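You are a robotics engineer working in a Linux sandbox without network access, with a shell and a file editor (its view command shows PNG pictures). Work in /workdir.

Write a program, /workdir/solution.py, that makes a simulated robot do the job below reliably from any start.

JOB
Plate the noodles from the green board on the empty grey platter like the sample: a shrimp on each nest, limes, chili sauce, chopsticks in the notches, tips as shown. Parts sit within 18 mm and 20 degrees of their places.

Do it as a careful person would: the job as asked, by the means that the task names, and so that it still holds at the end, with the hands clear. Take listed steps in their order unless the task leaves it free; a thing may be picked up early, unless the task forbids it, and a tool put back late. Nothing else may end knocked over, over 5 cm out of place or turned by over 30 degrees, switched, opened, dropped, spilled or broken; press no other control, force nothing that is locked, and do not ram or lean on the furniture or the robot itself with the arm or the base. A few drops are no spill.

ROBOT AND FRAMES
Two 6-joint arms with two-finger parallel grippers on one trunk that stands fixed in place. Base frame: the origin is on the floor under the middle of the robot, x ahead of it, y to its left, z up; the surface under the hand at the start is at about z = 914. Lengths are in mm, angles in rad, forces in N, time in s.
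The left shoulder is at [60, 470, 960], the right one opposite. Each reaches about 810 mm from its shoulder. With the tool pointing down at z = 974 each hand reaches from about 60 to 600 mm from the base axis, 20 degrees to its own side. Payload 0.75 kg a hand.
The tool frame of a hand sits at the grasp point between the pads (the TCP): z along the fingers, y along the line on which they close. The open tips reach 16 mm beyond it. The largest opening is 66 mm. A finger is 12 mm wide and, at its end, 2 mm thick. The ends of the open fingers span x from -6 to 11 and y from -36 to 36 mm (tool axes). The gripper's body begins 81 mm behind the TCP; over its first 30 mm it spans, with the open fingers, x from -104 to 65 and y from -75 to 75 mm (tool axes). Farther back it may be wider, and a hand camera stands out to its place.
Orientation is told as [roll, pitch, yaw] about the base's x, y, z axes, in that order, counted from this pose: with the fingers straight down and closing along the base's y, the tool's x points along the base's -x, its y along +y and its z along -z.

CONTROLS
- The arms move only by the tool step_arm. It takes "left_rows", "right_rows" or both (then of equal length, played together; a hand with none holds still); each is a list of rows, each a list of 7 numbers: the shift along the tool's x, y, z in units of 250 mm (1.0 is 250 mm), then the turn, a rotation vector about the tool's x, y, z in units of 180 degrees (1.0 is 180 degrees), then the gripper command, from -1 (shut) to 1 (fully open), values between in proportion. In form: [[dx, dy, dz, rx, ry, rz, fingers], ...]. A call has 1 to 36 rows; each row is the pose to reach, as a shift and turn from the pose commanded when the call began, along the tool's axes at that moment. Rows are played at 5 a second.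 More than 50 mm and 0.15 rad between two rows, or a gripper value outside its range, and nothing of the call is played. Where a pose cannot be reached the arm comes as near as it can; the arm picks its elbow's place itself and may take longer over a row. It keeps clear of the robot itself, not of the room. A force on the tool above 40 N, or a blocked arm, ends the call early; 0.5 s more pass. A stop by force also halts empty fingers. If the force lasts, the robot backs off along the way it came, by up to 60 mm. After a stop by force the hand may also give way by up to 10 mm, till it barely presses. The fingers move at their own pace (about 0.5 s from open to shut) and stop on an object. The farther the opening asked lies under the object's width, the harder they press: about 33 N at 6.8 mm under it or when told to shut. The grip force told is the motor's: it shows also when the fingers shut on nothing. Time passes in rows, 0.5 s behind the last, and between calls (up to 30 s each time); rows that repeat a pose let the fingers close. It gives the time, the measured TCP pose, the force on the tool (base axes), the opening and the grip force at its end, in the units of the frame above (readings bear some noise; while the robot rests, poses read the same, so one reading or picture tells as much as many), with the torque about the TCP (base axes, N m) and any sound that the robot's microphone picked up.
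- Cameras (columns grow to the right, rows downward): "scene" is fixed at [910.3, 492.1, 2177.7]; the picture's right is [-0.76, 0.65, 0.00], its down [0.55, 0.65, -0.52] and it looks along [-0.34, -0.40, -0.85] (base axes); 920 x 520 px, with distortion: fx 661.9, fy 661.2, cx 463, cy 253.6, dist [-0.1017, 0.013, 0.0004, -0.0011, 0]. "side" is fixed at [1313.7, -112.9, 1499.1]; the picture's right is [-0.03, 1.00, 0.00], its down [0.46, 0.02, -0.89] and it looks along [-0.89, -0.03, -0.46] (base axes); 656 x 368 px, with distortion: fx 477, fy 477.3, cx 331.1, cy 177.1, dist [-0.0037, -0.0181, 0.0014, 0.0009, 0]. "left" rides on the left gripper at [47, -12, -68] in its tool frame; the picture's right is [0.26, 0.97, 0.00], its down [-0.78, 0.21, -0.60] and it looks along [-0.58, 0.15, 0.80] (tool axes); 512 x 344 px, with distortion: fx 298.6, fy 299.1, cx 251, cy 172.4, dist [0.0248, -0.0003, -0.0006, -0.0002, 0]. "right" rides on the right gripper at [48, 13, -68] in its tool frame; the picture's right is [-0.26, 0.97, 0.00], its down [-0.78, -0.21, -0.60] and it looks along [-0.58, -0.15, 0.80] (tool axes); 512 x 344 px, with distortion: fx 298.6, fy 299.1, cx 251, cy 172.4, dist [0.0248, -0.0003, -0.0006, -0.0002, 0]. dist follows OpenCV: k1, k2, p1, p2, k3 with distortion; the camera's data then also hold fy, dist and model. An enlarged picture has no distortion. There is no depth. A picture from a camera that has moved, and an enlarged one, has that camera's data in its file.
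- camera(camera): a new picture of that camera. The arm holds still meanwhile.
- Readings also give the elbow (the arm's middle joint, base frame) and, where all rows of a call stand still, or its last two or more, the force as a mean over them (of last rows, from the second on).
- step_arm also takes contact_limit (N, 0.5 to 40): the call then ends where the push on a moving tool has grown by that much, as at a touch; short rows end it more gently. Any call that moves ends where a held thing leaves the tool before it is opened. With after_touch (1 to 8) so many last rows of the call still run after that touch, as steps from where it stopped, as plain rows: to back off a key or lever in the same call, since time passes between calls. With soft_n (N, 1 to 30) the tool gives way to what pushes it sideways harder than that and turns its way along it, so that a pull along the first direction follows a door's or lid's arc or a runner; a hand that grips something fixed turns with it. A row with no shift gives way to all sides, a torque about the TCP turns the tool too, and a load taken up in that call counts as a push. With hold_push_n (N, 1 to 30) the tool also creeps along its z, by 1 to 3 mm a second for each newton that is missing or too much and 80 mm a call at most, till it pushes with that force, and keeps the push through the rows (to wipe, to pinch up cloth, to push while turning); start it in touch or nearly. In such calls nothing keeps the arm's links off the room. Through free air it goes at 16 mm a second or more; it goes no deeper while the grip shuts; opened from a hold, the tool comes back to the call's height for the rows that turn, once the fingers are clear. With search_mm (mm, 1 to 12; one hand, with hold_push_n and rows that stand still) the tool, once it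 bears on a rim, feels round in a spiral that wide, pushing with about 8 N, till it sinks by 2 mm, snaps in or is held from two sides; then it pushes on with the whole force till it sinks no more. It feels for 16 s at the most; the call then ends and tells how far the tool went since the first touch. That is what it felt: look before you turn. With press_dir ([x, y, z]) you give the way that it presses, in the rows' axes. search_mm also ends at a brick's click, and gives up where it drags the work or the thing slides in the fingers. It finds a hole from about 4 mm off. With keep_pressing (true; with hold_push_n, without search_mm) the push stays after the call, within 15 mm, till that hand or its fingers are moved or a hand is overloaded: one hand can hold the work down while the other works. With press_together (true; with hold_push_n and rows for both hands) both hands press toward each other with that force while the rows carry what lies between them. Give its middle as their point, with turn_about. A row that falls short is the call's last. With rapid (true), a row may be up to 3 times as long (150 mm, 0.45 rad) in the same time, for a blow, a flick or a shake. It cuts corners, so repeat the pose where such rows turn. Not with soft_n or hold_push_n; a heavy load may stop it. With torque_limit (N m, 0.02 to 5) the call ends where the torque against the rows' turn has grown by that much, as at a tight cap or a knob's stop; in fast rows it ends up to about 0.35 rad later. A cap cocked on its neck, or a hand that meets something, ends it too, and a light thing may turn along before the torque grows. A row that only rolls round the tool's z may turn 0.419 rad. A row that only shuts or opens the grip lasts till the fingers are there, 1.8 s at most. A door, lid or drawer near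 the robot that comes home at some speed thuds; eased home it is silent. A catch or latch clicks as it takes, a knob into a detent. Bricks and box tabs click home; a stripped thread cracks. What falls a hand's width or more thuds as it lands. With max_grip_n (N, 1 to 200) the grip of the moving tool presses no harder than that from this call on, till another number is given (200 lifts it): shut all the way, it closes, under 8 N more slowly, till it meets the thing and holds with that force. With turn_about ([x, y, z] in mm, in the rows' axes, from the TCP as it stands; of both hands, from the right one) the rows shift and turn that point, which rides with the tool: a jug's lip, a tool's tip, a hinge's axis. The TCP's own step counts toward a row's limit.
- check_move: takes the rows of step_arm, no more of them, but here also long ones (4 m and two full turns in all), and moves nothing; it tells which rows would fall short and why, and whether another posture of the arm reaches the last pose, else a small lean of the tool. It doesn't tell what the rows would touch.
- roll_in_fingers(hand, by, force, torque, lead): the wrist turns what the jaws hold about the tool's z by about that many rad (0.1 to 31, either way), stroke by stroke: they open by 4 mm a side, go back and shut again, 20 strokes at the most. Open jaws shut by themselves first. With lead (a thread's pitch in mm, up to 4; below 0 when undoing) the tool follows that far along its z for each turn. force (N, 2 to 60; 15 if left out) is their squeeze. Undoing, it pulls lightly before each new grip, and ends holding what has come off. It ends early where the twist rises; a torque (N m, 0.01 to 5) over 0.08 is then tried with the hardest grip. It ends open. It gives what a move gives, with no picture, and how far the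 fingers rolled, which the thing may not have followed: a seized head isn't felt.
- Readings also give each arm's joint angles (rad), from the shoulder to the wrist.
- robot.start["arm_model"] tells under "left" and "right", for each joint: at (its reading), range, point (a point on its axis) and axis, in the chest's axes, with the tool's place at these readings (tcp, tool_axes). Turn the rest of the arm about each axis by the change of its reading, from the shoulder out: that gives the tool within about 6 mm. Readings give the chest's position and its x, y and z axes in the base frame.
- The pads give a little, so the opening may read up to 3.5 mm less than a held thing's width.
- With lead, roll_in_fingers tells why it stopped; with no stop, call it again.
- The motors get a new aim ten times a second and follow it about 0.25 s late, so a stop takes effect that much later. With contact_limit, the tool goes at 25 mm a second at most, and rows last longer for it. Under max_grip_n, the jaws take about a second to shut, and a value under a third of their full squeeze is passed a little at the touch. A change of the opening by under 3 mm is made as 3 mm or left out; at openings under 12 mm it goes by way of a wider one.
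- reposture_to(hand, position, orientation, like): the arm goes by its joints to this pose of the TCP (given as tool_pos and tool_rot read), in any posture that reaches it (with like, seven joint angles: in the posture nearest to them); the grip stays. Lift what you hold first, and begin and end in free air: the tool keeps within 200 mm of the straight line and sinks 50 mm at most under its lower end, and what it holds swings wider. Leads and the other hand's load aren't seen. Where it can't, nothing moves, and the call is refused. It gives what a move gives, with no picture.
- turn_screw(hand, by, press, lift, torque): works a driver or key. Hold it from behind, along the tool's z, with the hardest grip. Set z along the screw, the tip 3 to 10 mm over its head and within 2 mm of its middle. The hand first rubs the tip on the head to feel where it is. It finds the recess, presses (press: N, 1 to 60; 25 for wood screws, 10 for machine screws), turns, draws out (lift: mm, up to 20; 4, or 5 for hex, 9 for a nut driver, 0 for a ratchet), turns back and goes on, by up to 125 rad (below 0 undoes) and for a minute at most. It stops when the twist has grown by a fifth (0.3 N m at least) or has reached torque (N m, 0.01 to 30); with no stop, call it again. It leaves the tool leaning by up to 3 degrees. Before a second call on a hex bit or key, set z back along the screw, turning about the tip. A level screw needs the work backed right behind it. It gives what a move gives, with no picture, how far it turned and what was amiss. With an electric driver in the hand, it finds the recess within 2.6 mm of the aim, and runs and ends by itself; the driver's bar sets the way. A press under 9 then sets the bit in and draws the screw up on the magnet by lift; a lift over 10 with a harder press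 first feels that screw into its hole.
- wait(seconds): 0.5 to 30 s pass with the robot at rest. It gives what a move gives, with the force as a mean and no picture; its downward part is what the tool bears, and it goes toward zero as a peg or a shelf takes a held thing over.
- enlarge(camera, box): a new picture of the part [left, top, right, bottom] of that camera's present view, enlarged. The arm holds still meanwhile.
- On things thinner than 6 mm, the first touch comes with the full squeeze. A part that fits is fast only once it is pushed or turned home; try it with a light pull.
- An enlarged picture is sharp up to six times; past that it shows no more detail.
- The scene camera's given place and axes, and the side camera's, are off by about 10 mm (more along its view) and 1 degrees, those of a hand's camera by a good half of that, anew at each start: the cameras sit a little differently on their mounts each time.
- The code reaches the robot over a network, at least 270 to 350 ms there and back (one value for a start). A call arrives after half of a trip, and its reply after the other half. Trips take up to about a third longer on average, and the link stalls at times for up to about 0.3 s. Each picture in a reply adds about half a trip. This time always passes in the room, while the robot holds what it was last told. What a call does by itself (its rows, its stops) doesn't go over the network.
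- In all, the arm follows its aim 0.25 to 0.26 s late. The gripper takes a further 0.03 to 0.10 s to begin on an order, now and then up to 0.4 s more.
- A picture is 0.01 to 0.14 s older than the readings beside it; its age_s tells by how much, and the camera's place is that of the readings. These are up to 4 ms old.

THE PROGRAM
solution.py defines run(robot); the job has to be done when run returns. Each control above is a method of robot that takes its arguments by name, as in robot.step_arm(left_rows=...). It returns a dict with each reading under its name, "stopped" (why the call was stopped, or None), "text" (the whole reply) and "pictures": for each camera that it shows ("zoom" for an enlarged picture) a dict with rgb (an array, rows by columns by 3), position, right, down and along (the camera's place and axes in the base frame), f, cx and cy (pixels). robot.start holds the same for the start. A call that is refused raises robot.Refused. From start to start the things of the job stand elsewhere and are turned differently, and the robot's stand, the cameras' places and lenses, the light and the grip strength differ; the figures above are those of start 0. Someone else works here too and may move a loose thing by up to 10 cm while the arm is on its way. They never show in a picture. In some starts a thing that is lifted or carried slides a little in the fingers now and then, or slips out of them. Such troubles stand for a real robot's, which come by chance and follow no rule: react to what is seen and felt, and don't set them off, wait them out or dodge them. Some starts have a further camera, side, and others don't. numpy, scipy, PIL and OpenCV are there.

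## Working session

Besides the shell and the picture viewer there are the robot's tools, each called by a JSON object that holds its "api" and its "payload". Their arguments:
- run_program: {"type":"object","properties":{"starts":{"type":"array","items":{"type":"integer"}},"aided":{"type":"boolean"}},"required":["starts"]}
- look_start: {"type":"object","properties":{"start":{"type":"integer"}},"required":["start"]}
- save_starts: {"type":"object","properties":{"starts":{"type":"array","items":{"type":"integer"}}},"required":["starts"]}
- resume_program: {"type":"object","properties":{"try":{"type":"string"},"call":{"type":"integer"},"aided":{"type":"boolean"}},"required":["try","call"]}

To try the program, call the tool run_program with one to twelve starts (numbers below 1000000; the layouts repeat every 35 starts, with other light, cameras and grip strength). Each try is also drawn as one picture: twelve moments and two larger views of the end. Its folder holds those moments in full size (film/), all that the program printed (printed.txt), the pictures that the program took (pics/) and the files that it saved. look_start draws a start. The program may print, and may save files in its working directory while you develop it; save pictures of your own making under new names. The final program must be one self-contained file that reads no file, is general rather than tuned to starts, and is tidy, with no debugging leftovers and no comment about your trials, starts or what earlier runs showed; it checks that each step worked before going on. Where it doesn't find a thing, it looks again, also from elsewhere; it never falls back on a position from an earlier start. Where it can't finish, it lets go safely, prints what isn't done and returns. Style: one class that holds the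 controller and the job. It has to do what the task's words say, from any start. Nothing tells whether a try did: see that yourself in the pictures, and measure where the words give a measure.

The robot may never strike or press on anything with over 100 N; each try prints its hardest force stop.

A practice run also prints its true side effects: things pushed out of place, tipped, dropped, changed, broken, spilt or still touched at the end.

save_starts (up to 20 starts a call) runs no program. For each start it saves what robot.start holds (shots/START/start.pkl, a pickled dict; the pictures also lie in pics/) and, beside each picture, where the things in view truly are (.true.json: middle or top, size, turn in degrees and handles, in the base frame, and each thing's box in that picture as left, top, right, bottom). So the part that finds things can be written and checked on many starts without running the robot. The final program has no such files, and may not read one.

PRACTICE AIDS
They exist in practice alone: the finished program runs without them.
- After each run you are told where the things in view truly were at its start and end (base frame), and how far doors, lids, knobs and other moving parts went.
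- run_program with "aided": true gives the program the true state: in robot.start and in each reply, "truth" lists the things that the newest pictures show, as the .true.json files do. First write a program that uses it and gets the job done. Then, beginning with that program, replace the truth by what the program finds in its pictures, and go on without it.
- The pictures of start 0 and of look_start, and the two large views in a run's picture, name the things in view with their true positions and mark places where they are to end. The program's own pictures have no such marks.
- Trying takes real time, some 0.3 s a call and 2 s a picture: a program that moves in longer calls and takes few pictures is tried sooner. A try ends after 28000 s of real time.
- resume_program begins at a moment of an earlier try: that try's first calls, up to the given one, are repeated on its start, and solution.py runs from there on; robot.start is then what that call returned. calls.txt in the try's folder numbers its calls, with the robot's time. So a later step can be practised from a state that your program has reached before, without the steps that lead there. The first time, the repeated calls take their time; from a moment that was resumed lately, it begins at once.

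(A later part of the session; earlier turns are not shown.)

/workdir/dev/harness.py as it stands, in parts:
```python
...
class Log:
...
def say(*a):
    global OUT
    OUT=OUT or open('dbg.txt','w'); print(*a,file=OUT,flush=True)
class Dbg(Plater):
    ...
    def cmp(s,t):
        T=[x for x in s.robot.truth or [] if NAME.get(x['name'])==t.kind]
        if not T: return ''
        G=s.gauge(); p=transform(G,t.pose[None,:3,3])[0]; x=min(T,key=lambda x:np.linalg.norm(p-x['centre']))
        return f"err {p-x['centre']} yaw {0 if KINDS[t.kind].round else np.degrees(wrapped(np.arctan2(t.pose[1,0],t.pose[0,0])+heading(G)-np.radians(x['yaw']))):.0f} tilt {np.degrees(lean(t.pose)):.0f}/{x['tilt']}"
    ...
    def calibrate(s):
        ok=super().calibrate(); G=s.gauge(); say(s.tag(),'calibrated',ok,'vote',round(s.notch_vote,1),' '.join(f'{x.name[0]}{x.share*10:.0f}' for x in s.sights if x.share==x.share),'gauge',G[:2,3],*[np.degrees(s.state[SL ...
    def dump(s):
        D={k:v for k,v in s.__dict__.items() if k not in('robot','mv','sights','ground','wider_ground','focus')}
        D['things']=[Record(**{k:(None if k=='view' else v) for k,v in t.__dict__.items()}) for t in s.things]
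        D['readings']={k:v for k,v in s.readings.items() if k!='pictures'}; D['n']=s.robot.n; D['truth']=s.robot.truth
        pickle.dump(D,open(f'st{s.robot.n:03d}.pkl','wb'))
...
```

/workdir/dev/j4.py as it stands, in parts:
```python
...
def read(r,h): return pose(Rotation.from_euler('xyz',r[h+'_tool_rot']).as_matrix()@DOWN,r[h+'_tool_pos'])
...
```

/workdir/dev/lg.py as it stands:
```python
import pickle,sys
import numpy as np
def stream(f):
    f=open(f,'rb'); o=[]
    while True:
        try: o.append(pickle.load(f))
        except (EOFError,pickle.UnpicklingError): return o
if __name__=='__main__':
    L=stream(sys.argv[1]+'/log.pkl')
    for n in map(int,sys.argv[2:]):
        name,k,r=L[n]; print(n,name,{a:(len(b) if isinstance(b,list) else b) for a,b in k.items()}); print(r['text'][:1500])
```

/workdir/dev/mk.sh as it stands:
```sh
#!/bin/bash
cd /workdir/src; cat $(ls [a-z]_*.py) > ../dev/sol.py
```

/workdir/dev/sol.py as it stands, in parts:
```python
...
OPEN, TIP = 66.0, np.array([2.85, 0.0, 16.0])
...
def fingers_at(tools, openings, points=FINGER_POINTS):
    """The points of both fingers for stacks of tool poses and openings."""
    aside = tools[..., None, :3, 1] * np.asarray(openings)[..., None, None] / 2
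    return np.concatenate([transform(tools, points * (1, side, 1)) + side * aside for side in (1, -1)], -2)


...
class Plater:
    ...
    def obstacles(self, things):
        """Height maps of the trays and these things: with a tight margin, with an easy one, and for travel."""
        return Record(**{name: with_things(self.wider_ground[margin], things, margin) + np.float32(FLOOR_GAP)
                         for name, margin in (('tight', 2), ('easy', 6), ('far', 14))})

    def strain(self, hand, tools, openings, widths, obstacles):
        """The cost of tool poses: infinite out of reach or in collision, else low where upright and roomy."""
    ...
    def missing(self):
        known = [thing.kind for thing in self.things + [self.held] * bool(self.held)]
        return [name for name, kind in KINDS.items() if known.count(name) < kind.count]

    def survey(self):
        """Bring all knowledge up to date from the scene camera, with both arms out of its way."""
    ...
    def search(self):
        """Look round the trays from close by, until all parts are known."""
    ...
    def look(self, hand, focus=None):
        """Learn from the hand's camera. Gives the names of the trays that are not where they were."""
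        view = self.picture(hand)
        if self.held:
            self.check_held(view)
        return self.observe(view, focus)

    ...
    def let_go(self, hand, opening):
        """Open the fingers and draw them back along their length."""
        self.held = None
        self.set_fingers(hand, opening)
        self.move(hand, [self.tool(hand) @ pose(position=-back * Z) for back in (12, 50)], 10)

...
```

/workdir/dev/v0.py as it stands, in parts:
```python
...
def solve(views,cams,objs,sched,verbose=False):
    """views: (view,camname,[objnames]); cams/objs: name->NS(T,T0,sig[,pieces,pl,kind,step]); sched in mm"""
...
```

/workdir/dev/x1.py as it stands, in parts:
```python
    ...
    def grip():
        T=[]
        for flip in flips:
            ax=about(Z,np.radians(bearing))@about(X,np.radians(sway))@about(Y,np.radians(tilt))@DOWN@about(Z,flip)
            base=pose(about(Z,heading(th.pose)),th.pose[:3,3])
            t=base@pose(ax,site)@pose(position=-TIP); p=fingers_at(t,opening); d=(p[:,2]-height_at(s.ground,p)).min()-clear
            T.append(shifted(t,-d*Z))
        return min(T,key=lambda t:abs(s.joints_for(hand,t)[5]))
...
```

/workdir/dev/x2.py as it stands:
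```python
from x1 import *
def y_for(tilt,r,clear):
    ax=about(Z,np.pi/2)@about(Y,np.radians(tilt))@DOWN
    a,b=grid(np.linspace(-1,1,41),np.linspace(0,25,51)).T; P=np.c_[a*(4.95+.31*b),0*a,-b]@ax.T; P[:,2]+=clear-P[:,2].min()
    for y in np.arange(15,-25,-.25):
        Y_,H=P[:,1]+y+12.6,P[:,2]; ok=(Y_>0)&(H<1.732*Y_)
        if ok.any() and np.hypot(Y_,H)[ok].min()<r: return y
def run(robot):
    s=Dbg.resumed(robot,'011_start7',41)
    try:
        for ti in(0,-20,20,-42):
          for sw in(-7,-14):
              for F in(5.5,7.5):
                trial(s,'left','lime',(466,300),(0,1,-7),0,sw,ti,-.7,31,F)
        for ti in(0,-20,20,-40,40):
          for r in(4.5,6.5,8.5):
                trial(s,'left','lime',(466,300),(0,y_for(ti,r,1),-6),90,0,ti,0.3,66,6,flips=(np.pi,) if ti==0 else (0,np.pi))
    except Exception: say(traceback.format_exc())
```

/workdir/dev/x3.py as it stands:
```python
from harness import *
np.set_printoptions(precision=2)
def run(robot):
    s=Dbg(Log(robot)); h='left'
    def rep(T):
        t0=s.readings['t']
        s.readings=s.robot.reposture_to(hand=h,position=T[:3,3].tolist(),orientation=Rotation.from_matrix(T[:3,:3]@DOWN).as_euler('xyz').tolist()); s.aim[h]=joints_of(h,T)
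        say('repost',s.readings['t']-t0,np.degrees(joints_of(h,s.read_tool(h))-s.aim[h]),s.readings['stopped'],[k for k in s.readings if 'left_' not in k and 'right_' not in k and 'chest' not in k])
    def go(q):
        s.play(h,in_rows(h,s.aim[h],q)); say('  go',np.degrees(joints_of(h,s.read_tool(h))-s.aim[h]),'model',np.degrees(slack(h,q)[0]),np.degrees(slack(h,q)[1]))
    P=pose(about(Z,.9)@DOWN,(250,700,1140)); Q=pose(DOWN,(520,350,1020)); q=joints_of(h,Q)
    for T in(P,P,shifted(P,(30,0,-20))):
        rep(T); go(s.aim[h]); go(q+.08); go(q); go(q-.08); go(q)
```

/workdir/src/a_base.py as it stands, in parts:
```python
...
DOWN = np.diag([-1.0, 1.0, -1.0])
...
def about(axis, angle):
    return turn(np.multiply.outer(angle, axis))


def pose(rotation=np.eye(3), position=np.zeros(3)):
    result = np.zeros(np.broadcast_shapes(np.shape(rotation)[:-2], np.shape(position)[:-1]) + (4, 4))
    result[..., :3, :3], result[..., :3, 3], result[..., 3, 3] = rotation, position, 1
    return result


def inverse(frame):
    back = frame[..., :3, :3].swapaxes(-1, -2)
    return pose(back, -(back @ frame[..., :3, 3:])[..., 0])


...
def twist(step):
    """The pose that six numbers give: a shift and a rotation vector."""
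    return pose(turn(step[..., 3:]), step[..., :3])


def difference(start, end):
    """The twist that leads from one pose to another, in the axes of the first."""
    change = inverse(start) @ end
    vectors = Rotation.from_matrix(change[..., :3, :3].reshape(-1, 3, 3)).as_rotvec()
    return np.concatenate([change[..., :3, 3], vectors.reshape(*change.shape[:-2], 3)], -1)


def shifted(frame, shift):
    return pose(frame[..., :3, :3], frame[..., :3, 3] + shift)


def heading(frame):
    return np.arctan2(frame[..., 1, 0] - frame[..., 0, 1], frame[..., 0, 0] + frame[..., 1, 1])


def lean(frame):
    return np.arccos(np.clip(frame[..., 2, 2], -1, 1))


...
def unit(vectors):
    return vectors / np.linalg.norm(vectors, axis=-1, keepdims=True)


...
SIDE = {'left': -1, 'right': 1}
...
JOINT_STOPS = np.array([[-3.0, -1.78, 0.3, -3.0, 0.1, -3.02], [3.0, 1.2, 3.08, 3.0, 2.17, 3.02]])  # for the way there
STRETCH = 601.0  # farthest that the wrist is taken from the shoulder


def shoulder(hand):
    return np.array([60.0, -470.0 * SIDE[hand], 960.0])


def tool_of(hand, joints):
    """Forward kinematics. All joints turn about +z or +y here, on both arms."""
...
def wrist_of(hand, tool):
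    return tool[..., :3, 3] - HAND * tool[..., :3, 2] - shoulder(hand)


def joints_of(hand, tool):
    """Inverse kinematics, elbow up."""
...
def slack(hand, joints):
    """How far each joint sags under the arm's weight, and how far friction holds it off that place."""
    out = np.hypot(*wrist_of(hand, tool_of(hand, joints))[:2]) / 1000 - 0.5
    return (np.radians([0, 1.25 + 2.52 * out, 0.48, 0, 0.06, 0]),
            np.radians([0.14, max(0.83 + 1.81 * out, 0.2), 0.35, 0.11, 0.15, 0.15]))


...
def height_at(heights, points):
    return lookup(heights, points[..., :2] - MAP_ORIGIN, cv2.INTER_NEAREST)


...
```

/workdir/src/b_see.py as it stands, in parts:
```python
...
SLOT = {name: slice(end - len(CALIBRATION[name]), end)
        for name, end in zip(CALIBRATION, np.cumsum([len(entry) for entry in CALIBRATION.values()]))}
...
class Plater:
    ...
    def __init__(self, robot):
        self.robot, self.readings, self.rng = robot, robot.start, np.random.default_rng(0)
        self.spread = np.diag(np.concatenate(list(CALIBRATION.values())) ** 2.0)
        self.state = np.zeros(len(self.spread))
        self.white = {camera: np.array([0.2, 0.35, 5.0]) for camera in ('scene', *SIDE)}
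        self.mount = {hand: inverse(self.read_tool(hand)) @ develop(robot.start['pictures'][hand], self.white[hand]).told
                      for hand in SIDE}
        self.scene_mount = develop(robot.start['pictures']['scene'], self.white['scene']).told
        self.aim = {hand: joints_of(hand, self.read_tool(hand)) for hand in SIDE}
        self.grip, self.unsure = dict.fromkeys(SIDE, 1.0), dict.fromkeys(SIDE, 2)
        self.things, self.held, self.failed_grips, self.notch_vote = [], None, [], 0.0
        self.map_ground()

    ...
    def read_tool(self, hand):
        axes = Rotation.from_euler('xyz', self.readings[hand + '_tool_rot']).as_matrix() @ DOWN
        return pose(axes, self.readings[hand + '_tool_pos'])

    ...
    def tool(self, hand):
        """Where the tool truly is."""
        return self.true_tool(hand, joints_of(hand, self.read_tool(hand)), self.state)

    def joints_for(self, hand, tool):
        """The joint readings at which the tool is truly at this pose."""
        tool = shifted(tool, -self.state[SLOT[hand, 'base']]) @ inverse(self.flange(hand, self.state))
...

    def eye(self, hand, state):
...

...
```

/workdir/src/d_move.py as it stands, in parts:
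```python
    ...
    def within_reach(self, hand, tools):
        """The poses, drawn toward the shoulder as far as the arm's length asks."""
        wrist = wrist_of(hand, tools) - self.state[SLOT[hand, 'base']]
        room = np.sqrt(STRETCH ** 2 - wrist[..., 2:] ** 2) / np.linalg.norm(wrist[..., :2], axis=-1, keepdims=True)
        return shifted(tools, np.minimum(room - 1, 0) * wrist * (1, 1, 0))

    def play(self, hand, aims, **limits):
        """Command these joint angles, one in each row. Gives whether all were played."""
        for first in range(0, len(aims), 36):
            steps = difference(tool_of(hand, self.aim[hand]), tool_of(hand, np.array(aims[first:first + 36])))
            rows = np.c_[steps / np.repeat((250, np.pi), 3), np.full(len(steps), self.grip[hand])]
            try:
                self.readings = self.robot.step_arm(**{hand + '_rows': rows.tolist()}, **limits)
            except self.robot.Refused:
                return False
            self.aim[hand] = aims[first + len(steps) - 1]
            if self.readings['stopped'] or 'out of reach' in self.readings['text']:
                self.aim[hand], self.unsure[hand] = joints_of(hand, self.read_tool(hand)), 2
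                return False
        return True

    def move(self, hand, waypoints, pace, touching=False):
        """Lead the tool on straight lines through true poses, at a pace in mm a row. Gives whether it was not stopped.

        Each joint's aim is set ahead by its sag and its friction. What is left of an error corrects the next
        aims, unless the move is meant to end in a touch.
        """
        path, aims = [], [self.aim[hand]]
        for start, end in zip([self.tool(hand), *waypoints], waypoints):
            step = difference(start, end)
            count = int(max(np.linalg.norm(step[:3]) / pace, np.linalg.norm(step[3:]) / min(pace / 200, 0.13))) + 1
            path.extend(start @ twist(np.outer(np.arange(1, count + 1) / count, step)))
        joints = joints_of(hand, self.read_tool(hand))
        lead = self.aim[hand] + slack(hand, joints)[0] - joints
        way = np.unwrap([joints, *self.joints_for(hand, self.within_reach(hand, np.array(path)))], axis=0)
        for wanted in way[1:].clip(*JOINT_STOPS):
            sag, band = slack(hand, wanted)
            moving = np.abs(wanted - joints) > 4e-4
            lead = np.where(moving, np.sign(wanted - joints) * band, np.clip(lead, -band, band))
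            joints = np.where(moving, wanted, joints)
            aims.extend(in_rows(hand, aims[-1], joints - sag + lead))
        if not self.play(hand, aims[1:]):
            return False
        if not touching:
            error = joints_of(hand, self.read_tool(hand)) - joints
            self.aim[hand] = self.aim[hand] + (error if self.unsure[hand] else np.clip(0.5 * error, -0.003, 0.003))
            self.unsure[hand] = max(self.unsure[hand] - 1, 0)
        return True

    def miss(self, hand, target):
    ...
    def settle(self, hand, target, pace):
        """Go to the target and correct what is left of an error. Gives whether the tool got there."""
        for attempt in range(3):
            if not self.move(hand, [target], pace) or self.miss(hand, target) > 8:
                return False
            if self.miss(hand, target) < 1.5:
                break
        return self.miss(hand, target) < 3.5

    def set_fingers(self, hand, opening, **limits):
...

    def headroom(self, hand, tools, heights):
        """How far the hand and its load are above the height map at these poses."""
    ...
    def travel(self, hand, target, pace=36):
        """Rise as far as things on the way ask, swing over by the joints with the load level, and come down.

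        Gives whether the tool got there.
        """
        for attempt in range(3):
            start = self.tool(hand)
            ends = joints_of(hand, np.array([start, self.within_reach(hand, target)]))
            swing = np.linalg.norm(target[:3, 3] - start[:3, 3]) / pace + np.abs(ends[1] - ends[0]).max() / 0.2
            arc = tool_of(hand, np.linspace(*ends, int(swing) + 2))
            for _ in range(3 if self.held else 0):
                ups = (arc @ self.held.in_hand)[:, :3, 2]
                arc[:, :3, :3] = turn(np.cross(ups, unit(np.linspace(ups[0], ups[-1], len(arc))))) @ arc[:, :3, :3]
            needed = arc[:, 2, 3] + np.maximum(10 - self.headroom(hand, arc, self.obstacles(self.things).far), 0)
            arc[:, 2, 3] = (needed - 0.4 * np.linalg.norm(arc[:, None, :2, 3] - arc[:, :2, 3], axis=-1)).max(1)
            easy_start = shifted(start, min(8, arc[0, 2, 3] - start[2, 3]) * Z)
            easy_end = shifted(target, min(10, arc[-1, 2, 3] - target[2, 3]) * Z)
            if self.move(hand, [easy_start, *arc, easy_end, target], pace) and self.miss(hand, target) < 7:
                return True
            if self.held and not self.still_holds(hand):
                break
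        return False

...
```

```bash
cd /workdir/dev && python3 - <<'E'
from lg import stream
L=stream('../runs/017_start12/log.pkl')
for n in(142,143): print(L[n][2]['text'][:700],'\n')
E
cat j4.py | head -40; grep -n 'st\b\|resumed' x2.py x3.py | head
```

```text
t: 372.6
left_tool_pos: [508.4, -9.2, 989.3]
left_tool_rot: [0.026, -0.729, -1.046]
left_contact_force: [-0.8, 0.6, 0.6]
left_ft_torque: [0.08, 0.07, -0.01]
left_gripper_width: 24.4
left_finger_force: 0.1
left_joint angles: [0.771, 0.642, 0.0, 1.018, 0.22, 0.78, -0.363]
left_elbow: [223.0, 310.9, 1165.1]
right_tool_pos: [248.6, -697.3, 1143.9]
right_tool_rot: [0.005, -0.009, -0.906]
right_contact_force: [-0.2, 0.2, 0.5]
right_ft_torque: [0.0, -0.01, -0.02]
right_gripper_width: 66.0
right_finger_force: 0.0
right_joint angles: [-0.881, -0.182, 0.0, 1.491, 0.005, 1.826, 0.024]
right_elbow: [62.9, -472.9, 1266.0]
left joints allow a turn about the tool's z of: [2.618, -3.316]
chest position: [0. 

t: 373.9
left_tool_pos: [508.3, -9.3, 989.3]
left_tool_rot: [0.026, -0.73, -1.044]
left_contact_force: [-0.5, -0.1, -0.2]
left_mean force: [-0.33, 0.04, -0.39]
left_ft_torque: [0.02, -0.05, 0.04]
left_gripper_width: 2.0
left_finger_force: 0.0
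left_joint angles: [0.771, 0.642, 0.0, 1.018, 0.222, 0.78, -0.363]
left_elbow: [223.0, 310.9, 1165.1]
right_tool_pos: [248.6, -697.3, 1143.9]
right_tool_rot: [0.005, -0.009, -0.906]
right_contact_force: [-0.3, 0.0, -0.8]
right_mean force: [0.23, 0.23, -0.03]
right_ft_torque: [0.01, 0.02, -0.02]
right_gripper_width: 66.0
right_finger_force: 0.0
right_joint angles: [-0.881, -0.182, 0.0, 1.491, 0.005, 1.826, 0.024]
right_elbow: [62.9, -472.9, 1266.0]
left  

from sol import *
from lg import stream
from scipy.optimize import least_squares
import sys
np.set_printoptions(linewidth=220,suppress=True,precision=2)
def read(r,h): return pose(Rotation.from_euler('xyz',r[h+'_tool_rot']).as_matrix()@DOWN,r[h+'_tool_pos'])
def chain(run,h):
    L=stream(f'/workdir/runs/{run}/log.pkl'); T0=read(L[0][2],h); C=np.eye(4); out=[]
    for n,(name,k,r) in enumerate(L):
        if name=='step_arm' and h+'_rows' in k:
            if r['stopped'] or 'out of reach' in r['text']: break
            rows=np.array(k[h+'_rows']); P=C@twist(rows[:,:6]*np.repeat((250,np.pi),3)); C=P[-1]
            out.append(Record(n=n,P=P,q=joints_of(h,read(r,h)),F=np.r_[r[h+'_contact_force'],r[h+'_ft_torque']],z=r[h+'_tool_pos'][2],w=r[h+'_finger_force']))
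    return T0,out
def lever(h,q):
    """gravity levers: about shoulder (elbow,wrist,tool dir), and tool dir parts for wrist joints"""
    e=.06*np.cos(q[...,1])+.3*np.sin(q[...,1]); f=.3*np.sin(q[...,1]+q[...,2]); T=tool_of(h,q); rad=np.stack([np.cos(q[...,0]),np.sin(q[...,0]),0*q[...,0]],-1)
    t=(T[...,:3,2]*rad).sum(-1)
    fore=np.sin(q[...,1]+q[...,2])[...,None]*rad+np.cos(q[...,1]+q[...,2])[...,None]*Z
    r5=np.cross(T[...,:3,2],-Z); a5=(r5*fore).sum(-1); ax6=unit(np.cross(fore,T[...,:3,2])); a6=(r5*ax6).sum(-1)
    return e,f,t,a5,a6
if __name__=='__main__':
  for run in sys.argv[1:]:
    for h in SIDE:
        T0,D=chain(run,h)
        def resid(x,full=False):
            E=T0@twist(x[:6]*(1,1,1,.01,.01,.01)); p=x[6:]; R=[]; qp=joints_of(h,T0); S=[]
            for d in D:
                A=joints_of(h,E@d.P); e,f,t,a5,a6=lever(h,A); o=1+0*e
                g2=e+p[0]*f+p[1]*t; g4=f+p[2]*t
                sag=np.radians(np.stack([0*o,p[3]+p[4]*g2,p[5]+p[6]*g4,p[7]*a5,p[8]*a6+p[17],0*o],-1)); band=np.radians(np.stack([p[9]*o,p[10]+p[11]*abs(g2),p[12]+p[13]*abs(g4),p[14]*o,p[15]*o,p[16]*o],-1))
                q=qp
                for a,s_,b in zip(A,sag,band): q=np.minimum(np.maximum(q,a+s_-b),a+s_+b)
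                qp=d.q; R.append(np.degrees(d.q-q)); S.append(tool_of(h,d.q)[:3,3]-tool_of(h,q)[:3,3])
            return (np.array(R),np.array(S)) if full else np.array(R).ravel()
        x0=np.r_[np.zeros(6),.6,.1,.3,0,3,0,1.5,0,0,.14,.1,2,.1,1,.11,.15,.15,0]
        r=least_squares(resid,x0,loss='soft_l1',f_scale=.05,max_nfev=12); R,S=resid(r.x,True)
        print(run,h,len(D),'E',r.x[:6],'\n   shape',r.x[6:9],'sag',r.x[9:15],r.x[23],'band',r.x[15:23],'\n   res',1.48*np.median(abs(R),0),'mm',1.48*np.median(abs(S),0),'p95',np.percentile(abs(S),95,axis=0),flush=True)
x2.py:9:    s=Dbg.resumed(robot,'011_start7',41)
x3.py:7:        s.readings=s.robot.reposture_to(hand=h,position=T[:3,3].tolist(),orientation=Rotation.from_matrix(T[:3,:3]@DOWN).as_euler('xyz').tolist()); s.aim[h]=joints_of(h,T)
x3.py:8:        say('repost',s.readings['t']-t0,np.degrees(joints_of(h,s.read_tool(h))-s.aim[h]),s.readings['stopped'],[k for k in s.readings if 'left_' not in k and 'right_' not in k and 'chest' not in k])
```

```bash
cd /workdir/dev && python3 - <<'E'
from lg import stream
L=stream('../runs/017_start12/log.pkl')
for n in(142,178): print(L[n][2]['stopped'],'\n')
E
cat x2.py
```

```text
stopped in row 30 (left hand): the held thing left the tool; the commanded pose is now the measured one 

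stopped in row 22 (left hand): the held thing left the tool; the commanded pose is now the measured one 

from x1 import *
def y_for(tilt,r,clear):
    ax=about(Z,np.pi/2)@about(Y,np.radians(tilt))@DOWN
    a,b=grid(np.linspace(-1,1,41),np.linspace(0,25,51)).T; P=np.c_[a*(4.95+.31*b),0*a,-b]@ax.T; P[:,2]+=clear-P[:,2].min()
    for y in np.arange(15,-25,-.25):
        Y_,H=P[:,1]+y+12.6,P[:,2]; ok=(Y_>0)&(H<1.732*Y_)
        if ok.any() and np.hypot(Y_,H)[ok].min()<r: return y
def run(robot):
    s=Dbg.resumed(robot,'011_start7',41)
    try:
        for ti in(0,-20,20,-42):
          for sw in(-7,-14):
              for F in(5.5,7.5):
                trial(s,'left','lime',(466,300),(0,1,-7),0,sw,ti,-.7,31,F)
        for ti in(0,-20,20,-40,40):
          for r in(4.5,6.5,8.5):
                trial(s,'left','lime',(466,300),(0,y_for(ti,r,1),-6),90,0,ti,0.3,66,6,flips=(np.pi,) if ti==0 else (0,np.pi))
    except Exception: say(traceback.format_exc())
```

```bash
cd /workdir/dev && cat > y2.py <<'E'
import sys; from sol import *; from lg import stream
np.set_printoptions(linewidth=220,suppress=True,precision=2)
def jac(h,q):
    T=tool_of(h,q); d=difference(T,tool_of(h,q+1e-6*np.eye(6)))/1e-6; R=T[:3,:3]; return np.c_[d[:,:3]@R.T/1000,d[:,3:]@R.T]
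def rows(run):
    M={m['n']:m for m in stream(f'/workdir/runs/{run}/moves.pkl')}; L=stream(f'/workdir/runs/{run}/log.pkl')
    for n,m in M.items():
        h=m['hand']; r=L[n][2]
        if not m['ok'] or h+'_contact_force' not in r: continue
        tau=jac(h,m['q1'])@np.r_[r[h+'_contact_force'],r[h+'_ft_torque']]
        yield n,h,m,tau,np.degrees(m['a1']+slack(h,m['q1'])[0]-m['q1']),r
if __name__=='__main__':
    R=list(rows(sys.argv[1]))
    for n,h,m,tau,lead,r in R:
        if n in map(int,sys.argv[2:]): print(n,h,m['pace'],'tau',tau,'lead',lead,'dq',np.degrees(m['q1']-m['q0']),r[h+'_contact_force'],r[h+'_ft_torque'])
    for hh in SIDE:
        A=np.array([np.r_[tau,lead] for n,h,m,tau,lead,r in R if h==hh and n>45])
        for j in range(6):
            p=np.polyfit(A[:,j],A[:,6+j],1); print(hh,j,'deg/Nm',p,'res',np.std(A[:,6+j]-np.polyval(p,A[:,j])).round(3),'tau pct',np.percentile(A[:,j],[2,15,35,50,65,85,98]))
E
python3 y2.py 017_start12 353 354 355 357 371 372 373 375
```

```text
353 left 8 tau [ 0.03 -0.48 -0.23 -0.02  0.1  -0.03] lead [-0.03  0.89  0.5   0.15 -0.45 -0.25] dq [ 0.71  0.92  0.55  0.33 -1.15  0.11] [0.0, 0.0, 1.1] [0.05, 0.13, 0.03]
354 left 6 tau [-0.18 -0.86 -0.82 -0.06 -0.29 -0.01] lead [ 0.14  0.73  0.81  0.14 -0.38 -0.23] dq [ 0.08  1.75  3.61  0.04 -5.41 -0.21] [1.2, -1.4, 1.7] [0.06, 0.11, 0.02]
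355 left 3 tau [-0.6  -1.12 -2.25 -0.19 -1.51  0.  ] lead [ 0.09 -1.01  0.8   0.13 -0.35 -0.31] dq [ 0.05 -0.14  0.92  0.05 -1.01 -0.1 ] [5.7, -5.8, 2.0] [0.04, 0.16, 0.0]
357 left 3 tau [ 0.11  1.6   0.74 -0.04 -0.18 -0.02] lead [ 0.06 -0.88 -0.6  -0.12  0.49  0.19] dq [ 0.01 -0.13 -1.1  -0.01  1.11  0.11] [0.7, -0.3, -3.1] [-0.11, -0.09, 0.0]
371 right 8 tau [ 0.38 -0.78 -0.93  0.13 -0.52  0.01] lead [ 0.14  1.02  0.06 -0.15 -0.1   0.11] dq [-0.    0.19  2.07 -0.18 -1.74  1.93] [0.6, 2.9, 1.6] [-0.08, 0.05, -0.01]
372 right 6 tau [ 0.31 -0.89 -0.7   0.1  -0.15  0.  ] lead [-0.15  0.89  0.47 -0.1  -0.32  0.16] dq [-0.27  0.75  4.9  -0.08 -5.66  0.09] [0.1, 1.5, 1.8] [-0.15, 0.08, -0.01]
373 right 3 tau [-0.13 -4.88 -3.35  0.01 -0.65 -0.  ] lead [-0.18  0.79  0.63 -0.   -0.55  0.06] dq [ 0.01  0.09  0.76 -0.1  -0.76  0.17] [1.8, 3.2, 8.9] [-0.2, 0.26, 0.01]
375 right 3 tau [-0.1   1.07  0.34 -0.03 -0.32  0.02] lead [-0.17 -0.84 -0.49 -0.07  0.26 -0.22] dq [ 0.07 -0.21 -1.31 -0.08  1.44  0.02] [0.6, 0.9, -2.2] [0.14, -0.08, -0.01]
left 0 deg/Nm [-0.   -0.01] res 0.156 tau pct [-0.99 -0.39 -0.14 -0.06  0.06  0.31  0.74]
left 1 deg/Nm [-0.17  0.04] res 0.85 tau pct [-2.11 -0.75 -0.19  0.04  0.42  1.02  1.58]
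left 2 deg/Nm [-0.3  -0.01] res 0.491 tau pct [-2.53 -1.68 -1.07 -0.65  0.25  1.49  2.29]
left 3 deg/Nm [-0.1   0.03] res 0.192 tau pct [-0.24 -0.13 -0.06 -0.02  0.03  0.1   0.21]
left 4 deg/Nm [ 0.1  -0.02] res 0.387 tau pct [-2.17 -1.37 -0.78 -0.28  0.01  1.11  1.77]
left 5 deg/Nm [-0.39 -0.03] res 0.232 tau pct [-0.05 -0.03 -0.01  0.    0.01  0.03  0.05]
right 0 deg/Nm [0.01 0.02] res 0.148 tau pct [-0.71 -0.27 -0.15 -0.11  0.03  0.28  0.79]
right 1 deg/Nm [-0.17  0.09] res 0.84 tau pct [-3.1  -0.78 -0.4   0.01  0.56  1.15  1.75]
right 2 deg/Nm [-0.17  0.12] res 0.757 tau pct [-2.31 -1.88 -1.13 -0.63  0.25  1.7   2.35]
right 3 deg/Nm [ 0.01 -0.07] res 0.145 tau pct [-0.15 -0.08 -0.04 -0.02  0.01  0.08  0.17]
right 4 deg/Nm [ 0.03 -0.05] res 0.383 tau pct [-1.76 -1.48 -0.65 -0.28 -0.1   1.44  1.82]
right 5 deg/Nm [ 0.98 -0.03] res 0.193 tau pct [-0.04 -0.02 -0.01  0.    0.01  0.03  0.04]
```

```bash
cd /workdir && python3 - <<'E'
import re
def sub(f,a,b):
    s=open(f).read(); assert s.count(a)==1,(f,a,s.count(a)); open(f,'w').write(s.replace(a,b))
f='src/d_move.py'
sub(f,'''        """The poses, drawn toward the shoulder as far as the arm's length asks."""
        wrist = wrist_of(hand, tools) - self.state[SLOT[hand, 'base']]
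        room = np.sqrt(STRETCH ** 2 - wrist[..., 2:] ** 2) / np.linalg.norm(wrist[..., :2], axis=-1, keepdims=True)
        return shifted(tools, np.minimum(room - 1, 0) * wrist * (1, 1, 0))
''','''        """The poses, drawn toward the shoulder as far as the arm's length and the wrist's bend ask."""
        for _ in range(15):
            wrist = wrist_of(hand, tools) - self.state[SLOT[hand, 'base']]
            too_far = np.linalg.norm(wrist[..., :2], axis=-1) - np.sqrt(STRETCH ** 2 - wrist[..., 2] ** 2)
            too_bent = self.joints_for(hand, tools)[..., 4] - (JOINT_STOPS[1, 4] - 0.04)
            pull = np.where(too_far > 0.1, too_far, np.maximum(110 * too_bent, 0))
            if pull.max() < 0.1:
                break
            tools = shifted(tools, -pull[..., None] * unit(wrist * (1, 1, 0)))
        return tools
''')
sub(f,"self.aim[hand], self.unsure[hand] = joints_of(hand, self.read_tool(hand)), 2","self.aim[hand], self.aim_spread[hand] = joints_of(hand, self.read_tool(hand)), AIM_SPREAD")
sub(f,'''        joints = joints_of(hand, self.read_tool(hand))
        lead =''','''        joints = before = joints_of(hand, self.read_tool(hand))
        lead =''')
sub(f,'''            error = joints_of(hand, self.read_tool(hand)) - joints
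            self.aim[hand] = self.aim[hand] + (error if self.unsure[hand] else np.clip(0.5 * error, -0.003, 0.003))
            self.unsure[hand] = max(self.unsure[hand] - 1, 0)
        return True
''','''            self.learn_aim(hand, joints_of(hand, self.read_tool(hand)) - joints, joints != before)
        return True

    def learn_aim(self, hand, error, driven):
        """Rows count from a commanded pose that is not told. Estimate it from the joints' errors (a Kalman step)."""
        def corrected(step):
            return joints_of(hand, MIDDLE @ twist(step) @ inverse(MIDDLE) @ tool_of(hand, self.aim[hand]))
        slopes = (corrected(1e-5 * np.eye(6)) - corrected(np.zeros(6))).T / 1e-5
        spread, noise = self.aim_spread[hand] + AIM_DRIFT, np.diag(np.where(driven, 1, 25) * JOINT_SCATTER ** 2)
        total = slopes @ spread @ slopes.T + noise
        total += noise * max(error @ np.linalg.solve(total, error) / 12 - 1, 0)
        gain = spread @ slopes.T @ np.linalg.inv(total)
        self.aim[hand], self.aim_spread[hand] = corrected(gain @ error), spread - gain @ slopes @ spread
''')
sub(f,'''            needed = arc[:, 2, 3] + np.maximum(10 - self.headroom(hand, arc, self.obstacles(self.things).far), 0)
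            arc[:, 2, 3] = (needed - 0.4 * np.linalg.norm(arc[:, None, :2, 3] - arc[:, :2, 3], axis=-1)).max(1)
''','''            for _ in range(2):
                arc = self.within_reach(hand, arc)
                needed = arc[:, 2, 3] + np.maximum(12 - self.headroom(hand, arc, heights), 0)
                arc[:, 2, 3] = (needed - 0.4 * np.linalg.norm(arc[:, None, :2, 3] - arc[:, :2, 3], axis=-1)).max(1)
''')
sub(f,'''        for attempt in range(3):
            start = self.tool(hand)
''','''        heights = self.obstacles(self.things).far
        for attempt in range(3):
            start = self.tool(hand)
''')
sub('src/a_base.py','''STRETCH = 601.0  # farthest that the wrist is taken from the shoulder
''','''STRETCH = 601.0  # farthest that the wrist is taken from the shoulder
JOINT_SCATTER = np.radians([0.08, 0.13, 0.22, 0.09, 0.2, 0.14])  # of the places at which the joints come to rest
MIDDLE = pose(position=np.array([400, 0, 950]))  # errors of the commanded pose are twists about this point
AIM_SPREAD, AIM_DRIFT = (np.diag(np.repeat(deviations, 3) ** 2) for deviations in ((7, 0.02), (0.4, 1e-4)))
''')
sub('src/b_see.py',"self.grip, self.unsure = dict.fromkeys(SIDE, 1.0), dict.fromkeys(SIDE, 2)","self.grip, self.aim_spread = dict.fromkeys(SIDE, 1.0), dict.fromkeys(SIDE, AIM_SPREAD)")
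E
dev/mk.sh; cat > dev/x4.py <<'E'
"""random grip trials on limes and shrimps, in many starts"""
from harness import *
from y2 import jac
def tau2(s,h): return (jac(h,joints_of(h,s.read_tool(h)))@np.r_[s.readings[h+'_contact_force'],s.readings[h+'_ft_torque']])[1]
def gripfor(s,hand,th,p):
    T=[]
    for flip in(0,np.pi):
        ax=about(Z,np.radians(p['bearing']))@about(X,np.radians(p['sway']))@about(Y,np.radians(p['tilt']))@DOWN@about(Z,flip)
        t=pose(about(Z,heading(th.pose)),th.pose[:3,3])@pose(ax,p['site'])@pose(position=p.get('depth',0)*Z-TIP); q=fingers_at(t,p['opening'])
        d=(q[:,2]-height_at(s.ground,q)).min()-p['clear']; T.append(shifted(t,-d*Z) if d<0 or not p.get('depth') else t)
    T=np.array(T); c=s.strain(hand,shifted(T,.3*Z),p['opening'],p['width'],s.obstacles([t for t in s.things if t is not th]))
    c=c+.3*abs(s.joints_for(hand,T)[:,5]-joints_of(hand,s.read_tool(hand))[5])
    return T[c.argmin()] if np.isfinite(c.min()) else None
def trial(s,hand,th,p,home):
    s.focus=th; s.grip[hand]=2*p['opening']/OPEN-1; g=gripfor(s,hand,th,p)
    if not s.travel(hand,g@pose(position=-48*Z)): return
    s.look(hand,th)
    if not any(t is th for t in s.things): return
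    g=gripfor(s,hand,th,p)
    if g is None: return
    start=th.pose.copy(); touch=p.get('over',0)
    s.move(hand,[g@pose(position=-36*Z)],8); s.settle(hand,shifted(g,2*(touch>0)*Z),6); t0=tau2(s,hand)
    if touch: s.move(hand,[shifted(g,-touch*Z)],3,touching=True)
    q=fingers_at(s.tool(hand),p['opening']); r=dict(p,hand=hand,cl=(q[:,2]-height_at(s.ground,q)).min(),e=(inverse(start)@s.tool(hand))[:3,3]-(inverse(start)@g)[:3,3],t0=t0,t1=tau2(s,hand),n=s.robot.n,floor=start[2,3])
    ws=[s.set_fingers(hand,0,max_grip_n=p['force'])]; T0=s.tool(hand); r['f']=s.readings[hand+'_finger_force']; r['t2']=tau2(s,hand)
    s.things=[t for t in s.things if t is not th]; s.held=th; th.in_hand=ih=inverse(T0)@th.pose; th.width=ws[0]
    ok=ws[0]>5 and s.move(hand,[shifted(T0,9*Z)],3); ws.append(s.readings[hand+'_gripper_width']); res=0
    if ok and ws[-1]>5:
        res=1; ok=s.move(hand,[shifted(T0,16*Z)]+[shifted(T0,(a,b,16)) for a,b in((0,7),(0,-7),(7,0),(-7,0))*7]+[shifted(T0,16*Z)]*4,24); ws.append(s.readings[hand+'_gripper_width'])
        if not ok: r['row']=re.search(r'row (\d+)',s.readings['stopped'] or 'row 0')[1]
    if ok and ws[-1]>5:
        res=2; s.look(hand); r['turn']=difference(ih,th.in_hand); r['shift']=th.in_hand[:3,3]-ih[:3,3]; r['truth']=s.cmp(th)
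        back=np.append(home-start[:2,3],0); back*=min(1,6/np.linalg.norm(back)); start=shifted(start,back)
        s.move(hand,[shifted(T0,back+9*Z),shifted(T0,back+6*Z),shifted(T0,back+.5*Z)],4,touching=True)
    r.update(res=res,ws=ws); pickle.dump(r,s.tf); s.tf.flush(); say('TRIAL',r)
    th.pose=start; s.things.append(th); s.let_go(hand,p['opening']); s.look(hand,th)
import re
def lime(rng):
    tilt=rng.choice([-40,-24,-8,0,8,24,40])
    if rng.random()<.55: return dict(kind='lime',site=(0,1,-9),bearing=0,sway=rng.choice([-2,-6,-10,-14]),tilt=tilt,clear=1.3,over=rng.choice([1.5,4]),opening=33,width=21.5,force=rng.choice([4.5,6.5,9]))
    dy=rng.choice([-2.5,0,2.5]); return dict(kind='lime',site=(0,dy+np.interp(tilt,(-40,-20,10,40),(1.5,-1.3,-1.3,-7)),-9),dy=dy,bearing=90,sway=0,tilt=tilt,clear=1.3,over=rng.choice([1.5,4]),opening=66,width=52,force=rng.choice([4.5,6.5,9]))
def shrimp(rng):
    x,y,b,w=[(1,2.8,88,45),(1,-.6,101,45.5),(3.5,6,73,41),(-1.7,3.2,117,43),(1.3,12,0,17),(-8.7,9.8,30,15.5)][rng.integers(6)]
    return dict(kind='shrimp',site=(x,y,1),bearing=b,sway=0,tilt=rng.choice([-32,-16,0,16,32]),depth=rng.choice([3,7]),clear=2,opening=w+12,width=w,force=rng.choice([4,5.5]))
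def run(robot,makers=(lime,lime,shrimp),until=1300):
    s=Dbg(Log(robot)); s.tf=open('trials.pkl','wb'); rng=np.random.default_rng(int(abs(robot.start['left_tool_pos'][0]*1000+robot.start['right_tool_pos'][1]*77)))
    try:
        s.calibrate(); s.survey(); homes={}; k=0
        while s.readings['t']<until and k<200:
            mk=makers[k//6%len(makers)]; k+=1
            for _ in range(25):
                p=mk(rng); c=[t for t in s.things if t.kind==p['kind'] and lean(t.pose)<.01]
                c=[t for t in sorted(c,key=lambda t:np.linalg.norm(t.pose[:2,3]-shoulder('left')[:2])) if gripfor(s,'left',t,p) is not None]
                if c: break
            if not c or p['kind'] in s.missing() and k%6==0: s.survey(); continue
            trial(s,'left',c[0],p,homes.setdefault(id(c[0]),c[0].pose[:2,3]+.1))
    except Exception: say(traceback.format_exc()); print(traceback.format_exc()[-400:])
E
printf "import sys; sys.path.insert(0,'/workdir/dev')\nfrom x4 import run\n" > solution.py; cd dev && python3 -c "import x4" && python3 k1.py 7 | tail -5
```

```text
import 1.721524953842163 {'nest': 52, 'dish': 52, 'lime': 182, 'shrimp': 529, 'stick': 312}
7 11 15 9s neL1[6,32] neL0[16,16] neL0[0,0] shL2[32,32,w46] shL1[16,16,w45] shL1[12,10,w45] liL1[17,17,w22] liL>4[25,25,w22] liR0[6,6,w22] diL>4[10,16] diR1[16,16] stL>6[0,0] stR3[32,37] stL>6[0,0] stR3[32,33]
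```

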